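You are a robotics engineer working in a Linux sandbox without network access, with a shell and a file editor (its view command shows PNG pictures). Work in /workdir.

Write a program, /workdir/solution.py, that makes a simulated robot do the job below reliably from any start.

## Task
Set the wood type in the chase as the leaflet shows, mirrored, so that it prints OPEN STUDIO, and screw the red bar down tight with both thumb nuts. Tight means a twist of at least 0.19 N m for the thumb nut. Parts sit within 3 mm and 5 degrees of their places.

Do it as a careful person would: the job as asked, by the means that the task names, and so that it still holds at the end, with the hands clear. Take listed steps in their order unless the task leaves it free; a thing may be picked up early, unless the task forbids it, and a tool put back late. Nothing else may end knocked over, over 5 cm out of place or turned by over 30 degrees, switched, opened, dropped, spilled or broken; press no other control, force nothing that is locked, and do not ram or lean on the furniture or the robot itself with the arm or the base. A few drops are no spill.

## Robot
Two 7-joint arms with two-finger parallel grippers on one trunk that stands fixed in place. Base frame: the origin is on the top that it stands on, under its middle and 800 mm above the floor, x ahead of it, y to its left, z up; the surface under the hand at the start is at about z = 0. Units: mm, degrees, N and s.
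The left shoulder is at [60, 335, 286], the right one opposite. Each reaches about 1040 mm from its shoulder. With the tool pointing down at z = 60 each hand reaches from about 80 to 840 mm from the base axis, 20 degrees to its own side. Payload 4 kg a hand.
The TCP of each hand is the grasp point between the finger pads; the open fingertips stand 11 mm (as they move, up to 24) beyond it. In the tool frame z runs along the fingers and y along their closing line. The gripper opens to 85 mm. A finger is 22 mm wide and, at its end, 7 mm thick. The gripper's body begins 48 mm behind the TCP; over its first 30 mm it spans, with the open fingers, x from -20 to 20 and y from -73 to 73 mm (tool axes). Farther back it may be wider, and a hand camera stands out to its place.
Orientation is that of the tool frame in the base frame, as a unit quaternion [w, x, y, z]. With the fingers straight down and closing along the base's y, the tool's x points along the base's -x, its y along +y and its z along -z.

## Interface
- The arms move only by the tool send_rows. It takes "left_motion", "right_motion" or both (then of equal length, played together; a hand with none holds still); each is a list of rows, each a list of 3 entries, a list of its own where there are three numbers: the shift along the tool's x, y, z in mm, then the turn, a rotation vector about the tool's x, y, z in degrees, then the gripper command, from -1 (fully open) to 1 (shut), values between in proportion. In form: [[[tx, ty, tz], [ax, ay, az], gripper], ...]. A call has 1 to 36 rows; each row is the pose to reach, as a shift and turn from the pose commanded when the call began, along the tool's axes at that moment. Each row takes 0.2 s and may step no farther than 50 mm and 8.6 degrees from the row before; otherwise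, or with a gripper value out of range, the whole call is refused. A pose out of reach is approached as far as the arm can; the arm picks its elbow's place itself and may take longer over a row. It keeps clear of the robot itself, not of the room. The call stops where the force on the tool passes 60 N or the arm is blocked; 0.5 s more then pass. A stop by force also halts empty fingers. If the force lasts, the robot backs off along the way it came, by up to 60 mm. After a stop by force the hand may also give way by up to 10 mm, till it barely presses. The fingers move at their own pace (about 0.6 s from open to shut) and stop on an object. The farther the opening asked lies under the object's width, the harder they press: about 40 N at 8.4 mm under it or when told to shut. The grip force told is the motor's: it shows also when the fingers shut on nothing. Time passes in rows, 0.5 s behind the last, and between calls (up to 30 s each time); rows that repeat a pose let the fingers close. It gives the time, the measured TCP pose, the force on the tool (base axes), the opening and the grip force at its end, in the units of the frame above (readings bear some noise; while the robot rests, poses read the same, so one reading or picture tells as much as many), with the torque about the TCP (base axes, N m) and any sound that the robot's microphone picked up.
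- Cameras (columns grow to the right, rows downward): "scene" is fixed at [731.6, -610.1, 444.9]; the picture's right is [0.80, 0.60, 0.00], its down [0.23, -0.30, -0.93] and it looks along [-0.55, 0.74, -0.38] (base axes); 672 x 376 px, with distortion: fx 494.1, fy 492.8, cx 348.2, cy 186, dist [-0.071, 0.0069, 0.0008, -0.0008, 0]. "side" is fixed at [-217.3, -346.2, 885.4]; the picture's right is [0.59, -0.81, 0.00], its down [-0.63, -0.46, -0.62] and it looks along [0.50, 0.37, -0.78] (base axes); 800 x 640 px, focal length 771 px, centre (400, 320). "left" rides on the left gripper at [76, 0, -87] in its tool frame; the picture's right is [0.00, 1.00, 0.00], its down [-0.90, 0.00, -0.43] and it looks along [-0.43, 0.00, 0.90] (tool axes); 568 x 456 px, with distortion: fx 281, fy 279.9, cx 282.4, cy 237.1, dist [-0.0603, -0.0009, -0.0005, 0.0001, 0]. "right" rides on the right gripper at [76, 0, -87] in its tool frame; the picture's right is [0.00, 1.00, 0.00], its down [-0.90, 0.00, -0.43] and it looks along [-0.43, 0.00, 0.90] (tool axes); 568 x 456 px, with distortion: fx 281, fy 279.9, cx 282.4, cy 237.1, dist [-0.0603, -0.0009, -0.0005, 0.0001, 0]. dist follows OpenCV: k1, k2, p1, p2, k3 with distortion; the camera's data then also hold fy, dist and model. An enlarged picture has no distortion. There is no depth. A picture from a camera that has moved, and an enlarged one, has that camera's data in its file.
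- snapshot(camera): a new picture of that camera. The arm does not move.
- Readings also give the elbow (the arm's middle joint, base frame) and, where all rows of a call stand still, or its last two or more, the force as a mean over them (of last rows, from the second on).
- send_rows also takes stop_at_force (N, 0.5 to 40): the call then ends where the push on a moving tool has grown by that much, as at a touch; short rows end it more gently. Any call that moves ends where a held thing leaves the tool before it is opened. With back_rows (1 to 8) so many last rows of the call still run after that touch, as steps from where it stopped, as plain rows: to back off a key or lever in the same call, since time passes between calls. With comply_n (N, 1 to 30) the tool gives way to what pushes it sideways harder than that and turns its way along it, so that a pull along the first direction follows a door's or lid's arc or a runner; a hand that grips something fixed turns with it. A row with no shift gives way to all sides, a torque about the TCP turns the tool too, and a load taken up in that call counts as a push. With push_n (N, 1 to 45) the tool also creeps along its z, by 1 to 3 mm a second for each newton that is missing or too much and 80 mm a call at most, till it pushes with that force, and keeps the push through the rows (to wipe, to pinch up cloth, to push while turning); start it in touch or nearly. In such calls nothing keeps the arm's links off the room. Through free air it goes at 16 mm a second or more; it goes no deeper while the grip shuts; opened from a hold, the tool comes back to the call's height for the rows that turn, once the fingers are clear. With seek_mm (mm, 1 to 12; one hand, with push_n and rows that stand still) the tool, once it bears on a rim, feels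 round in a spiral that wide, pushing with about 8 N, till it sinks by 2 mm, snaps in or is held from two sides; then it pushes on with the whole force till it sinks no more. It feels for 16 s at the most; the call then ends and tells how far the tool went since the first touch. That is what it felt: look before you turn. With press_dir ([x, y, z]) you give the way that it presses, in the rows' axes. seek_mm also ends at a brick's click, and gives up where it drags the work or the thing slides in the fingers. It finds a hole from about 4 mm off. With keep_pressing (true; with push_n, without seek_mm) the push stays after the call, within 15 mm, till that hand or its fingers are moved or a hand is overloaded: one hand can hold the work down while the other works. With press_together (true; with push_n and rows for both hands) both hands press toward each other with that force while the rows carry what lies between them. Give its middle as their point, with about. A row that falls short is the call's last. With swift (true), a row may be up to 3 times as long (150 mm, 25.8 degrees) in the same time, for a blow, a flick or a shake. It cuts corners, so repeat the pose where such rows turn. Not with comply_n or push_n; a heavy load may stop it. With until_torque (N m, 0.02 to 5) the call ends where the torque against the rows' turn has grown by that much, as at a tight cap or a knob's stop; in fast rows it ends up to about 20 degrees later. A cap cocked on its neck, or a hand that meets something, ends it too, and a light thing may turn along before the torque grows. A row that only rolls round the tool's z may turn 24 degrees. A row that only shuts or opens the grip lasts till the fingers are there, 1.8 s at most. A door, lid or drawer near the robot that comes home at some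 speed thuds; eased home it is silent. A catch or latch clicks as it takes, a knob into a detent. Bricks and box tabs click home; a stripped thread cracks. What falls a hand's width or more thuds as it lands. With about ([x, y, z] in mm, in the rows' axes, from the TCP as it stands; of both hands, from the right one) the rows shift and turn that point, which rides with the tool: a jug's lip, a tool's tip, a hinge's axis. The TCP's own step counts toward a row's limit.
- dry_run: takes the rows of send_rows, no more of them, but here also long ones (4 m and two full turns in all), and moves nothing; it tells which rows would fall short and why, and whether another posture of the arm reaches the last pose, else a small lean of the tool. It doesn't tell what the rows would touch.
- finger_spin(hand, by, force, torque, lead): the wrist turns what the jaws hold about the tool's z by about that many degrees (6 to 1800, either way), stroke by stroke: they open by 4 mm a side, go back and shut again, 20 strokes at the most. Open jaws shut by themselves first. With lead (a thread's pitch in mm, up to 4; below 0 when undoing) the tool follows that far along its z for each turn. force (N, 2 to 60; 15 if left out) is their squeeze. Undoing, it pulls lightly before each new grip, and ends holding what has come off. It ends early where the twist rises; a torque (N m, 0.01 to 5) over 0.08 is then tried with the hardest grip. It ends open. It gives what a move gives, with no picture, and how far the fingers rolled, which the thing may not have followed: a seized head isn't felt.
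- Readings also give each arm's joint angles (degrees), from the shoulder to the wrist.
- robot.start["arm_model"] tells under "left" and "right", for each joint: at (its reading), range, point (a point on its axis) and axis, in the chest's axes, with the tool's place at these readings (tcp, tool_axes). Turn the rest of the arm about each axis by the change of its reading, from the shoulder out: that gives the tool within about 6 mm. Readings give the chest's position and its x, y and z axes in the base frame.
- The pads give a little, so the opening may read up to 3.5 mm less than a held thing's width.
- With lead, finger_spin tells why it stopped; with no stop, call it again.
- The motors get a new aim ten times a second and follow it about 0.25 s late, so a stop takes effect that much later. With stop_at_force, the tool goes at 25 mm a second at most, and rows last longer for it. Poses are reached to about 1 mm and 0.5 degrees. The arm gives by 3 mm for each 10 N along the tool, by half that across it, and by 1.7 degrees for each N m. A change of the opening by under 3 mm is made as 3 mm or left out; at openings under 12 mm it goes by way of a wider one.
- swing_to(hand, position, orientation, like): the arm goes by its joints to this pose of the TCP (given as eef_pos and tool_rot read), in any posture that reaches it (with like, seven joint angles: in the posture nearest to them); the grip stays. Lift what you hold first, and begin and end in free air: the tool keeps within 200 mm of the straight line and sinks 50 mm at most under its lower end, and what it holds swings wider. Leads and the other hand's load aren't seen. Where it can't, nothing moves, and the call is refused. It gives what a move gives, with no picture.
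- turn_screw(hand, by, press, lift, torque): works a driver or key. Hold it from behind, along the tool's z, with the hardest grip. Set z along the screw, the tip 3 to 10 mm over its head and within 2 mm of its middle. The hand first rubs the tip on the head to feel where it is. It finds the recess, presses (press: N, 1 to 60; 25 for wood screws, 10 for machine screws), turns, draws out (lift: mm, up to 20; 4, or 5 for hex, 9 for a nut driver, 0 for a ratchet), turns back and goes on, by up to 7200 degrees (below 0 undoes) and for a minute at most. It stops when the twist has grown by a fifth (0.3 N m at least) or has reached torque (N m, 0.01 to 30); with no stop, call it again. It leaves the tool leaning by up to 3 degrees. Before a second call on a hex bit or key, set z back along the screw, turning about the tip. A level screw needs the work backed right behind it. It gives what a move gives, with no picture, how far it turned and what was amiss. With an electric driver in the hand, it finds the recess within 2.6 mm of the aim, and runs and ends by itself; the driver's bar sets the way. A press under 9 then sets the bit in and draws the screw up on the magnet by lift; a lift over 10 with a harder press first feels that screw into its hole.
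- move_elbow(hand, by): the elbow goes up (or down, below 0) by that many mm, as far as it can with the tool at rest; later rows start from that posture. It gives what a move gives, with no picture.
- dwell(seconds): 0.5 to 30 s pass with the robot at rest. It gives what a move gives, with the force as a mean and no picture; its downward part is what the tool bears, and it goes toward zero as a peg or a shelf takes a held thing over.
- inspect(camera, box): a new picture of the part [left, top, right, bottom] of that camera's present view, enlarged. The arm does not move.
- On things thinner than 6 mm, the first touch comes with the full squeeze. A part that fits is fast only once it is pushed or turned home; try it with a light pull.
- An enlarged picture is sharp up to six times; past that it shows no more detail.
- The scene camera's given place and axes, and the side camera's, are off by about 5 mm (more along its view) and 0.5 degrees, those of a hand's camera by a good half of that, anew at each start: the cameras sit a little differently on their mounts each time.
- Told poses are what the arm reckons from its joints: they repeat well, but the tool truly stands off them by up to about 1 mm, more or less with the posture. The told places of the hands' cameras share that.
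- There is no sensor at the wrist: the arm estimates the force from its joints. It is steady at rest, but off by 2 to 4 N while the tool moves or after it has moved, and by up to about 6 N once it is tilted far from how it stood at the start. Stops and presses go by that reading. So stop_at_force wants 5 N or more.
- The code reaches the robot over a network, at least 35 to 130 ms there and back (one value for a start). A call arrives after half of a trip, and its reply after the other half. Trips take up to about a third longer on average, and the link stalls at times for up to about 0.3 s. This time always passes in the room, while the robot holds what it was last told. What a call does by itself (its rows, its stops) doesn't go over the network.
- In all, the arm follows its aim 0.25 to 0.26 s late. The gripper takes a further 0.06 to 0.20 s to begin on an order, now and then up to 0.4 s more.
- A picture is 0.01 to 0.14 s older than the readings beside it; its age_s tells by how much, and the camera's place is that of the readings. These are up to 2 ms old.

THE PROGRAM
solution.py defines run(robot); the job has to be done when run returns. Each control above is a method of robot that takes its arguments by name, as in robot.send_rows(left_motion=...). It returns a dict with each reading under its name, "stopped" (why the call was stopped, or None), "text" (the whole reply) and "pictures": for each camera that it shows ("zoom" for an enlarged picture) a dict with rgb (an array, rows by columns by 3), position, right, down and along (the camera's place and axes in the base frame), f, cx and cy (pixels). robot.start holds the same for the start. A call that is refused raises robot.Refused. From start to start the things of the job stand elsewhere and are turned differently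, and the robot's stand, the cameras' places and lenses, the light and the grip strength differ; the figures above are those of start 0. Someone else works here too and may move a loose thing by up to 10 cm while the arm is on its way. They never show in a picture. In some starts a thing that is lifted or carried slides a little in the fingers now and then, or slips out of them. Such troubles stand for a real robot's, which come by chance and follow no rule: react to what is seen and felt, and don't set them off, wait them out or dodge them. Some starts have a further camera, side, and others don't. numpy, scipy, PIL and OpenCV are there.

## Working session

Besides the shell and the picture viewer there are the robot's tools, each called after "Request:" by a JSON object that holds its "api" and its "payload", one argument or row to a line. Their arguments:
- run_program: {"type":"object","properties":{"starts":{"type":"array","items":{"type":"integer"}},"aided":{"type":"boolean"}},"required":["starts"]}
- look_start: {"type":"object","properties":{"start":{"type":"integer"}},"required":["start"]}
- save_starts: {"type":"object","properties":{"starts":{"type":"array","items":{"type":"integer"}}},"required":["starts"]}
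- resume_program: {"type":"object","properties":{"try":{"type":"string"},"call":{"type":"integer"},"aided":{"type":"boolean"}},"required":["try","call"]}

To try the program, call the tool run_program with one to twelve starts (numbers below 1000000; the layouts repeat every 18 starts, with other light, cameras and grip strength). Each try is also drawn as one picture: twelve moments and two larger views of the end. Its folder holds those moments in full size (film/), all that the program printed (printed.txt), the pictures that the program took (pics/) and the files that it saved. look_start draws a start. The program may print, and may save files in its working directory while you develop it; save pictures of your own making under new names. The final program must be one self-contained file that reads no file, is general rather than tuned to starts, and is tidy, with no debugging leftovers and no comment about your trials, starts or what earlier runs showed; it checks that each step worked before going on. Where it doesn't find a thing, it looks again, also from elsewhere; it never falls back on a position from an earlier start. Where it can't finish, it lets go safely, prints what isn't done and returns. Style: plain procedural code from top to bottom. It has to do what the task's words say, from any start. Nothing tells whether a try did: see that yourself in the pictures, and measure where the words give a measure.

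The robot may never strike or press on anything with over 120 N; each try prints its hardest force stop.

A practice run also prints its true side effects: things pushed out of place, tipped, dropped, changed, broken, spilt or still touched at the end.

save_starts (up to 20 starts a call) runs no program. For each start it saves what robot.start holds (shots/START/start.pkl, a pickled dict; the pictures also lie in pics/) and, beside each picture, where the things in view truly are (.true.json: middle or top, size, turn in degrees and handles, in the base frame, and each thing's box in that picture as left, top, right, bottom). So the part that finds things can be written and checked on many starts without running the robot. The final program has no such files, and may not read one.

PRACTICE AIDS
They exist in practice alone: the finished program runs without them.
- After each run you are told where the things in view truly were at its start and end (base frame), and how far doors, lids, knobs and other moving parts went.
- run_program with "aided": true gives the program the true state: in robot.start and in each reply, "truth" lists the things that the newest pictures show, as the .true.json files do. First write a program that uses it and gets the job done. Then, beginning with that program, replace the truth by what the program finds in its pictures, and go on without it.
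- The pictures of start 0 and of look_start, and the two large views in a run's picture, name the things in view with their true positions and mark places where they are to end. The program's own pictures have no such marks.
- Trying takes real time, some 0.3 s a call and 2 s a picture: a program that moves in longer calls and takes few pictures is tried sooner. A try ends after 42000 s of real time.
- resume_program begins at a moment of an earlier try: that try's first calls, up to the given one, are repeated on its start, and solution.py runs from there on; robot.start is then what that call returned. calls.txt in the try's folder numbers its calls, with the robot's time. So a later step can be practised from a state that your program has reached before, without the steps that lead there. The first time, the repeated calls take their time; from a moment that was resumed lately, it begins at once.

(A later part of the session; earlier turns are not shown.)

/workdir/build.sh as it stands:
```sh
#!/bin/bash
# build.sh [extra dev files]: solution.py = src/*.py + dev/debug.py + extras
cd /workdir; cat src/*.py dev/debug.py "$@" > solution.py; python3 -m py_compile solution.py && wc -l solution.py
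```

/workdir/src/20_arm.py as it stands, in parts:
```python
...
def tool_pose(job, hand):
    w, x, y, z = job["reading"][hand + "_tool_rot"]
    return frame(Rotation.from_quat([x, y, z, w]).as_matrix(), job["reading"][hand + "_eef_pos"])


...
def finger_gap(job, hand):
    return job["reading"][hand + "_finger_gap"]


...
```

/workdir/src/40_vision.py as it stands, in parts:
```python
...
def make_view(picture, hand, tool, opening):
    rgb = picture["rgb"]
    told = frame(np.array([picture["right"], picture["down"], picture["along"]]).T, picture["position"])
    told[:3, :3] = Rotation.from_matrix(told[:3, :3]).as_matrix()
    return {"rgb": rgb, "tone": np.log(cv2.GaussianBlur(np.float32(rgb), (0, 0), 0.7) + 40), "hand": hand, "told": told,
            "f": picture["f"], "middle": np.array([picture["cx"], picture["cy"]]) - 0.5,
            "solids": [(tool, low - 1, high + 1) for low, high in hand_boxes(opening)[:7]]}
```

```bash
cd /workdir && cat src/50_survey.py src/55_room.py dev/debug.py dev/t_cal.py dev/lib.py dev/data.py dev/par.sh dev/summ.py
```

```text
# ---------------------------------------------------------------- looking

def photograph(job, hand, box):
    """A view of a part of the hand camera's picture."""
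    job["reading"] = job["robot"].inspect(camera=hand, box=[int(side) for side in box])
    view = make_view(job["reading"]["pictures"]["zoom"], hand, tool_pose(job, hand), finger_gap(job, hand))
    for arm in HANDS:
        shoulder = chain(job, arm, joint_angles(job, arm))[1][1]
        view["solids"].append((frame(p=shoulder), -np.r_[42, 42, shoulder[2]], np.full(3, 42)))
    return view


def close_up(job, hand, point, radius):
    """A view of a ball round a point."""
    lens = job["robot"].start["pictures"][hand]
    local = apply(inverse(tool_pose(job, hand) @ job["lenses"][hand] @ job["mounts"][hand]), point)
    slant = local[:2] / local[2]
    middle = lens["f"] * slant * (1 - 0.06 * min(slant @ slant, 1.5)) + (lens["cx"], lens["cy"])
    half = np.clip(radius * lens["f"] * norm(local) / local[2] ** 2, 45, 228) * np.array([284 / 228, 1])
    middle = np.clip(middle, half, np.array([568, 456]) - half)
    return photograph(job, hand, [*middle - half, *middle + half])


def station_views(job, hand):
    """The whole picture and three sharper parts of it."""
    return [photograph(job, hand, (0, 0, 568, 456))] + [photograph(job, hand, (u, 45, u + 258, 252)) for u in (20, 155, 290)]


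def survey(job, offset):
    """Views of all of the work place, from a zigzag of stations for each hand."""
    views = []
    for hand in HANDS[::-1]:
        use(job, hand)
        for x, y in np.array([(380, 476), (450, 356), (330, 236), (400, 116), (250, -4), (380, -124)]) + offset:
            if go(job, hand, side_pose(hand, x, y), OPEN):
                views += station_views(job, hand)
    return views


def work_cells():
    return np.array(list(product(range(24, 540, 64), range(-560, 600, 64), [0])))


def find_chase(job, views):
    """The chase's pose, or None."""
    guesses = [job["chase"]] if job["chase"] is not None else [pose for _, pose in spots(job, views, "chase", work_cells())[:6]]
    found = [identify(job, views, ["chase"], guess, FACES[:1]) for guess in guesses]
    score, _, pose = max(found, key=lambda entry: entry[0], default=(0, None, None))
    return frame(turn(Z, heading(pose)), (*pose[:2, 3], FLOOR)) if score > 0.65 else None


def find_landmarks(job, views):
    """Some letters that stand level and are well seen. Each hand's views are read alone, as the mounts aren't known yet."""
    landmarks = []
    for hand in HANDS:
        own = [view for view in views if view["hand"] == hand]
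        for _, guess in spots(job, own, "U", work_cells())[:8]:
            score, kind, pose = identify(job, views_of(job, own, guess[:3, 3], 25, 2), list(WIDTHS), guess, FACES[:1])
            under = ground(job, pose[:3, 3] + grid(25, 25))
            if (score > 0.68 and kind != "I" and slope(pose[:3, 2]) < 12 and np.ptp(under) == 0
                    and all(apart(pose, other)[0] > 25 for _, other in landmarks)):
                landmarks.append((kind, lying(job, kind, FACES[0], pose[:2, 3], [heading(pose)], under[:1])[0]))
    return landmarks


def circle_round(job, hand, landmarks):
    """Close views of a landmark, with the tool turned and leaning in different ways."""
    use(job, hand)
    balls, views = obstacles(job, hand), []
    for _, pose in sorted(landmarks, key=lambda entry: norm(entry[1][:2, 3] - (340, 80 * SIDE[hand]))):
        stands = [frame(turn(Z, yaw * SIDE[hand]) @ turn(X, lean) @ DOWN, pose[:3, 3]) @ shift(z=-110)
                  for yaw, lean in ((0, 0), (90, 20), (90, -20), (180, 0), (270, 0))]
        for T in stands:
            if posture(job, hand, T) is not None and clearance(job, balls, T, hand_boxes(OPEN)) > 20 and go(job, hand, T):
                views.append(close_up(job, hand, pose[:3, 3], 70))
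        if len(views) >= 4:
            break
    return views


def calibrate(job, views, landmarks):
    """Fits the errors of both cameras' mounts to where the views show the landmarks. Tells whether they agree."""
    sights = []
    for number, (kind, pose) in enumerate(landmarks):
        marks = job["marks"][kind]
        for view in views_of(job, views, pose[:3, 3], 28, 30):
            poses = [frame(p=depth * view["told"][:3, 2]) @ pose @ frame(turn(Z, yaw)) for depth in (-7, 0, 7) for yaw in (-2, 0, 2)]
            seen = best_of(job, [view], marks[:300], poses, grid(14, 1), 0.8)[1]
            seen = refine(job, [view], marks, seen, stiffness=(0.05, 0.05, 0.2, 100, 100, 0.05), reaches=(1.2, 1, 0.8))
            if match(job, [view], marks, seen) > 0.7:
                sights.append((number, view, apply(inverse(view["told"]) @ seen, 10 * Z)))
    places = np.array([apply(pose, 10 * Z) for _, pose in landmarks])
    doubt = np.r_[(4, 4, 8, 0.4, 0.4, 0.4) * 2, (20, 20, 1) * len(places)]

    def misses(x):
        mounts, points = dict(zip(HANDS, map(twist, x[:12].reshape(2, 6)))), places + x[12:].reshape(-1, 3)
        rays = [np.cross(apply(inverse(view["told"] @ mounts[view["hand"]]), points[number]), seen / norm(seen))
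                / (0.12 + 0.2 * seen[2] / view["f"]) for number, view, seen in sights]
        return np.r_[np.ravel(rays), x / doubt]

    fit = least_squares(misses, np.zeros(len(doubt)), loss="soft_l1", x_scale=doubt)
    job["mounts"] = dict(zip(HANDS, map(twist, fit.x[:12].reshape(2, 6))))
    note("calibrate", len(sights), fit.x[:12], np.median(np.abs(fit.fun)), "z", fit.x[14::3], [(n, v["hand"][0], round(s[2]), round(float(norm(e)), 1)) for (n, v, s), e in zip(sights, fit.fun[:3 * len(sights)].reshape(-1, 3)) if s[2] < 260 or norm(e) > 3])
    return len(sights) >= 16 and np.median(np.abs(fit.fun)) < 1.5


def standing_points(job, views):
    """Points on whatever stands up from the table, by stereo between the views."""
    heights = 430 - 1 / np.linspace(1 / 430, 1 / 130, 110)
    greys, lenses, votes = [], [], []
    for view in views:
        grey = view["tone"][:380, :, 1]
        grey = grey - cv2.blur(grey, (7, 7))
        greys.append(grey / np.sqrt(cv2.blur(grey * grey, (7, 7)) + 0.03 ** 2))
        K = np.array([[view["f"], 0, view["middle"][0]], [0, view["f"], view["middle"][1]], Z])
        lenses.append(K @ inverse(camera(job, view))[:3])
    for i, view in enumerate(views):
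        others = np.argsort([norm(other["told"][:3, 3] - view["told"][:3, 3]) for other in views])[1:5]
        scores = []
        for z in heights:
            planes = [P @ np.array([X, Y, z * Z, Z]) for P in lenses]
            first, second = np.zeros((2, *greys[i].shape), np.float32)
            for k in others:
                seen = cv2.warpPerspective(greys[k], planes[i] @ np.linalg.inv(planes[k]), greys[i].shape[::-1])
                score = cv2.blur(seen * greys[i], (7, 7))
                first, second = np.maximum(first, score), np.maximum(second, np.minimum(first, score))
            scores.append((first + second) / 2)
        scores = np.array(scores)
        rows, columns = np.nonzero((scores.max(0) > 0.6) & (scores.max(0) > scores[heights < 12].max(0) + 0.15))
        rays = np.c_[np.c_[columns, rows] - view["middle"], np.full(len(rows), view["f"])] @ camera(job, view)[:3, :3].T
        eye = camera(job, view)[:3, 3]
        points = eye + rays * ((heights[scores.argmax(0)[rows, columns]] - eye[2]) / rays[:, 2])[:, None]
        votes.append(np.unique(np.round(points / 5), axis=0) * 5)
    points = np.vstack(votes)
    support = sum(KDTree(vote).query(points)[0] < 7.5 for vote in votes if len(vote))
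    points = np.unique(points[support >= 2], axis=0)
    off_board = box_distance(apply(inverse(job["chase"]), points)[:, :2], *BOARD_BOX[:, :2]) > np.where(points[:, 2] > 45, 25, 5)
    crowd = KDTree(points).query_ball_point(points, 20, return_length=True)
    return points[off_board & (crowd >= np.where(points[:, 2] > 100, 30, 15))]


# ---- dev only
import pickle as _pickle
np.set_printoptions(precision=2, suppress=True, linewidth=250, legacy="1.25")
_META, _JOB = [], {}
def note(*a): print("[%.0f #%d]" % (_JOB["job"]["reading"]["time"], len(_META)) if _JOB else "", *[round(float(x), 2) if isinstance(x, (float, np.floating)) else x for x in a], flush=True)
def show(T): return np.r_[T[:3, 3], turn_vector(T[:3, :3])]
_photograph = photograph
def photograph(job, hand, box):
    _JOB["job"] = job
    v = _photograph(job, hand, box)
    _META.append(dict(hand=hand, tool=tool_pose(job, hand), opening=finger_gap(job, hand), tag="wide" if box[2] - box[0] > 567 else "tile" if box[1] == 45 and box[3] == 252 else "close", q={h: joint_angles(job, h) for h in HANDS},
                      parts=[dict(p) for p in job["parts"]], chase=job["chase"], mounts=dict(job["mounts"]), held=job["held"] and dict(job["held"])))
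    _pickle.dump(_META, open("meta.pkl", "wb"))
    return v
_send = send
def send(job, hand, poses, opening=None, **options):
    _JOB["job"] = job
    ok = _send(job, hand, poses, opening, **options)
    r = job["reading"]; extra = [l[:160] for l in r["text"].splitlines() if not l.startswith(("left_", "right_", "time", "chest", "right joints", "left joints", "stopped"))]
    if not ok or extra: note("  send", hand, (r["stopped"] or "")[:140], extra, "F", r[hand + "_force"], "off %.1f %.1f" % apart(tool_pose(job, hand), poses[-1]))
    return ok
_route = route
def route(job, hand, goal):
    r = _route(job, hand, goal)
    if r is None: note("  no route", hand, show(tool_pose(job, hand)), show(goal), joint_angles(job, hand))
    return r
def run(robot):
    job = {"robot": robot, "reading": robot.start, "marks": {kind: make_marks(kind) for kind in SIZES}, "chase": None, "parts": [], "held": None,
           "room": np.zeros((0, 3)), "mounts": {hand: np.eye(4) for hand in HANDS}, "opening": {hand: OPEN for hand in HANDS}}
    job["lenses"] = {h: inverse(tool_pose(job, h)) @ make_view(robot.start["pictures"][h], h, np.eye(4), 85)["told"] for h in HANDS}
    for h in HANDS: straight(job, h, shift(z=350 - tool_pose(job, h)[2, 3]) @ tool_pose(job, h), 45)
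    for h in sorted(HANDS, key=lambda h: -SIDE[h] * tool_pose(job, h)[1, 3]): park(job, h)
    views = survey(job, (0, 0)); note("surveyed", len(views))
    job["chase"] = find_chase(job, [v for v in views if v["hand"] == "right"]); note("chase", show(job["chase"]))
    job["room"] = standing_points(job, views[::4])
    L = find_landmarks(job, views); note([(k, p[:3, 3]) for k, p in L])
    for h in HANDS: views += circle_round(job, h, L)
    note(calibrate(job, views, L))
    job["chase"] = find_chase(job, views); note("chase", show(job["chase"]))
    for h in HANDS[::-1]:
        use(job, h)
        for y, yaw in ((-70, 90), (0, 90), (70, 90), (70, 270), (-70, 270)):
            T = job["chase"] @ frame(turn(Z, yaw * SIDE[h]) @ DOWN, (30, y, 70))
            if go(job, h, T):
                v = close_up(job, h, apply(job["chase"], (0, 0, 12)), 150)
                note(h, y, yaw, show(inverse(job["chase"]) @ refine(job, [v], job["marks"]["chase"], job["chase"], stiffness=LEVEL, reaches=(1.5, 1, .7))), show(inverse(T) @ tool_pose(job, h)), joint_angles(job, h))
import glob,sys,time,pickle,json
sys.path.insert(0,'/workdir/dev')
for _f in sorted(glob.glob('/workdir/src/*.py')): exec(compile(open(_f).read(),_f,'exec'))
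np.set_printoptions(precision=2,suppress=True,linewidth=200)
from data import load,truth
from sheet import sheet
RUNS={int(r.split('start')[1]):r for r in glob.glob('/workdir/runs/01[012]_start*')}
def kind_of(name):
    if name.startswith('letter'): return name.split()[1].upper()
    return name.split()[-1]
_MARKS={k:make_marks(k) for k in SIZES}
def offline(s):
    job=dict(marks=_MARKS,mounts={h:np.eye(4) for h in HANDS})
    views=[]
    for p in load(RUNS[s]):
        v=make_view(p,p['hand'],p['tool'],p['opening']); v['tag']=p['tag']; v['q']=p['q']; v['tool']=p['tool']; views.append(v)
    return job,views
def true_chase(s):
    c=[t for t in truth(s) if 'strip' in t['name']][0]['centre']; return shift(c[0]-63-68.5,c[1],12)
def true_pose(t): return frame(turn(Z,t['yaw']),t['centre'])
def overlay(job,v,things,k=1,solids=[]):
    im=cv2.resize(v['rgb'][...,::-1],None,fx=k,fy=k,interpolation=cv2.INTER_CUBIC)
    for kind,pose in things:
        m=shown_marks(job,v,job['marks'][kind],pose,solids); m=m[m[:,15]==0]
        for p in pixels(v,apply(inverse(camera(job,v))@pose,m[:,:3])): cv2.circle(im,tuple((((p+.5)*k-.5)*16).astype(int)),12,(0,255,0),-1,cv2.LINE_AA,4)
    return im
def crop(job,v,im,P,half,size=300):
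    k=im.shape[1]/v['rgb'].shape[1]; c=apply(inverse(camera(job,v)),P); u=(pixels(v,c)+.5)*k; r=half*v['f']/c[2]*k
    return cv2.warpAffine(im,np.array([[2*r/size,0,u[0]-r],[0,2*r/size,u[1]-r]]),(size,size),flags=cv2.INTER_LINEAR|cv2.WARP_INVERSE_MAP)
CELLS=grid(600,64)+(280,20,0); CELLS=CELLS[abs(CELLS[:,0]-280)<270]
import cv2,numpy as np,pickle,glob,json
def load(run):
    meta=pickle.load(open(run+'/meta.pkl','rb')); fs=sorted(glob.glob(run+'/pics/*_zoom.png'))
    out=[]
    for m,f in zip(meta,fs):
        c={k:np.array(v) if isinstance(v,list) else v for k,v in json.load(open(f[:-3]+'json')).items()}
        c['rgb']=cv2.imread(f)[...,::-1].copy(); c.update(m); out.append(c)
    return out
def truth(s):
    th={}
    for f in glob.glob(f'shots/{s%18}/pics/*.true.json'):
        for t in json.load(open(f))['things']: th[(t['name'],tuple(t['centre']))]=t
    return list(th.values())
#!/bin/bash
# usage: par.sh script  (all 18 layouts on two cores)
export OMP_NUM_THREADS=1 OPENBLAS_NUM_THREADS=1 OPENCV_FOR_THREADS_NUM=1
python3 $1 $(seq 0 8) > /tmp/o1 2>&1 & python3 $1 $(seq 9 17) > /tmp/o2 2>&1; wait; cat /tmp/o1 /tmp/o2cat: dev/summ.py: No such file or directory
```

```bash
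cd /workdir && python3 - <<'E'
import re
s=open('src/50_survey.py').read()
s=s.replace('''    job["reading"] = job["robot"].inspect(camera=hand, box=[int(side) for side in box])
    view = make_view(job["reading"]["pictures"]["zoom"], hand, tool_pose(job, hand), finger_gap(job, hand))
''','''    picture = job["robot"].inspect(camera=hand, box=[int(side) for side in box])["pictures"]["zoom"]
    view = make_view(picture, hand, tool_pose(job, hand), finger_gap(job, hand))
''')
open('src/50_survey.py','w').write(s)
E
./build.sh dev/t_cal.py; ls
```

```text
897 solution.py
__pycache__
build.sh
dev
kin0.py
pics
runs
shots
solution.py
src
start0
summ.py
tmp
```

Request:
{"api": "run_program", "payload": {
  "starts": [7]
}}

```text
start 7: the program ran to its end; ended at 157 s after 117 calls; force stops 0; side effects: none; picture: runs/014_start7/film.png
truly, at the start (base frame, mm): blank spacer middle [452.0, -149.0, 17.0], turned 139.0 degrees; letter o block middle [247.0, 260.0, 21.0], turned -90.0 degrees; letter p block middle [360.0, -250.0, 21.0], turned -170.0 degrees; letter e block middle [247.0, 196.0, 21.0], turned -90.0 degrees; letter n block middle [432.0, -240.0, 21.0], turned -69.0 degrees; blank spacer middle [140.0, -276.0, 8.0], turned -122.0 degrees; letter s block middle [187.0, -203.0, 16.0], turned -93.0 degrees; letter t block middle [331.0, 260.0, 21.0], turned -90.0 degrees; letter u block middle [387.0, -101.0, 21.0], turned 172.0 degrees; letter d block middle [280.0, -190.0, 21.0], turned -104.0 degrees; letter i block middle [331.0, 196.0, 21.0], turned -90.0 degrees; letter o block middle [247.0, 324.0, 21.0], turned -90.0 degrees; spacing strip middle [435.0, 50.0, 17.0], turned -90.0 degrees; red foot bar middle [417.0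, 262.0, 14.0], turned -90.0 degrees; thumb nut middle [423.0, 438.0, 7.0], turned -70.0 degrees; thumb nut middle [473.0, -91.0, 11.0], turned -21.0 degrees
truly, at the end (base frame, mm): blank spacer middle [452.0, -149.0, 17.0], turned 139.0 degrees; letter o block middle [247.0, 260.0, 21.0], turned -90.0 degrees; letter p block middle [360.0, -250.0, 21.0], turned -170.0 degrees; letter e block middle [247.0, 196.0, 21.0], turned -90.0 degrees; letter n block middle [432.0, -240.0, 21.0], turned -69.0 degrees; blank spacer middle [140.0, -276.0, 8.0], turned -122.0 degrees; letter s block middle [187.0, -203.0, 16.0], turned -93.0 degrees; letter t block middle [331.0, 260.0, 21.0], turned -90.0 degrees; letter u block middle [387.0, -101.0, 21.0], turned 172.0 degrees; letter d block middle [280.0, -190.0, 21.0], turned -104.0 degrees; letter i block middle [331.0, 196.0, 21.0], turned -90.0 degrees; letter o block middle [247.0, 324.0, 21.0], turned -90.0 degrees; spacing strip middle [435.0, 50.0, 17.0], turned -90.0 degrees; red foot bar middle [417.0, 262.0, 14.0], turned -90.0 degrees; thumb nut middle [423.0, 438.0, 7.0], turned -70.0 degrees; thumb nut middle [473.0, -91.0, 11.0], turned -21.0 degrees
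[50 #48] surveyed 48
[50 #48] chase [301.09  55.99  12.     0.     0.    -0.19]
[50 #48] [('O', array([243.65, 263.33,  20.5 ])), ('U', array([384.78, -97.5 ,  20.5 ])), ('T', array([325.43, 266.3 ,  20.5 ])), ('D', array([ 276.69, -186.46,   20.5 ])), ('E', array([241.82, 199.56,  20.5 ])), ('O', array([248.6 , 321.14,  20.5 ]))]
[116 #57] calibrate 40 [-1.48 -0.26  2.69 -0.32  0.38  0.5   2.49  2.97 -6.   -0.35 -0.14  0.2 ] 0.38 z [ 0.03  0.64 -0.01 -0.37 -0.34 -0.13] [(1, 'r', 200, 0.9), (1, 'r', 196, 1.5), (1, 'r', 201, 1.9), (1, 'r', 200, 0.4), (1, 'r', 202, 1.6), (1, 'l', 359, 3.6), (1, 'l', 414, 4.0), (4, 'l', 208, 1.3), (4, 'l', 208, 4.9), (4, 'l', 202, 1.6), (4, 'l', 203, 0.2)]
[116 #57] True
[116 #57] chase [304.42  50.35  12.     0.     0.    -0.04]
[122 #58] left -70 90 [ 1.06  0.47 -0.    0.    0.   -0.09] [ 0.03 -0.33 -0.1   0.16 -0.16  0.12] [ 34.5  38.1 -26.  103.9  23.6  43.5  17.1]
[124 #59] left 0 90 [ 0.93  0.81 -0.   -0.    0.   -0.09] [0.53 0.52 0.4  0.08 0.24 0.12] [ 26.3  33.4 -26.7 114.4  23.9  37.3  21.7]
[126 #60] left 70 90 [ 0.41 -0.38 -0.   -0.    0.   -0.01] [-0.47 -0.04 -0.6  -0.08 -0.24 -0.36] [ 17.   29.5 -27.2 122.4  24.3  33.5  28. ]
[132 #61] left 70 270 [ 0.72  0.86 -0.   -0.   -0.    0.08] [-0.33  0.14  0.2  -0.08 -0.24  0.28] [  55.    27.3   23.8  124.2  -20.7   32.1 -105.6]
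[134 #62] left -70 270 [ 0.41  1.16 -0.   -0.    0.    0.15] [ 0.27  0.03  0.3  -0.08  0.08  0.12] [  68.6   36.3   24.9  105.5  -21.3   42.8 -121.9]
[144 #63] right -70 90 [-0.99  0.5  -0.   -0.   -0.   -0.04] [ 0.97  1.03 -1.4   0.08  0.08 -0.04] [ 38.   33.3 -14.5 109.9  12.5  38.4  29.9]
[146 #64] right 0 90 [-1.12 -0.9  -0.   -0.    0.    0.14] [-0.73 -0.32 -0.2   0.08  0.08 -0.04] [ 44.6  38.2 -14.1  99.4  12.4  43.9  25.1]
[148 #65] right 70 90 [-1.   -0.42 -0.   -0.   -0.   -0.06] [ 0.37  0.14 -0.3   0.08  0.08 -0.04] [ 50.3  44.  -13.8  86.6  12.2  50.8  21.9]
[154 #66] right 70 270 [-1.49 -0.83 -0.   -0.    0.   -0.16] [ 0.13 -0.84  0.1   0.16  0.16  0.28] [  78.5   46.4   34.5   87.9  -29.6   55.1 -125.5]
[157 #67] right -70 270 [-0.54  0.02 -0.    0.    0.   -0.3 ] [ 0.23  0.17  0.1   0.16 -0.    0.12] [  61.9   32.8   19.1  111.3  -16.4   38.4 -123. ]
```

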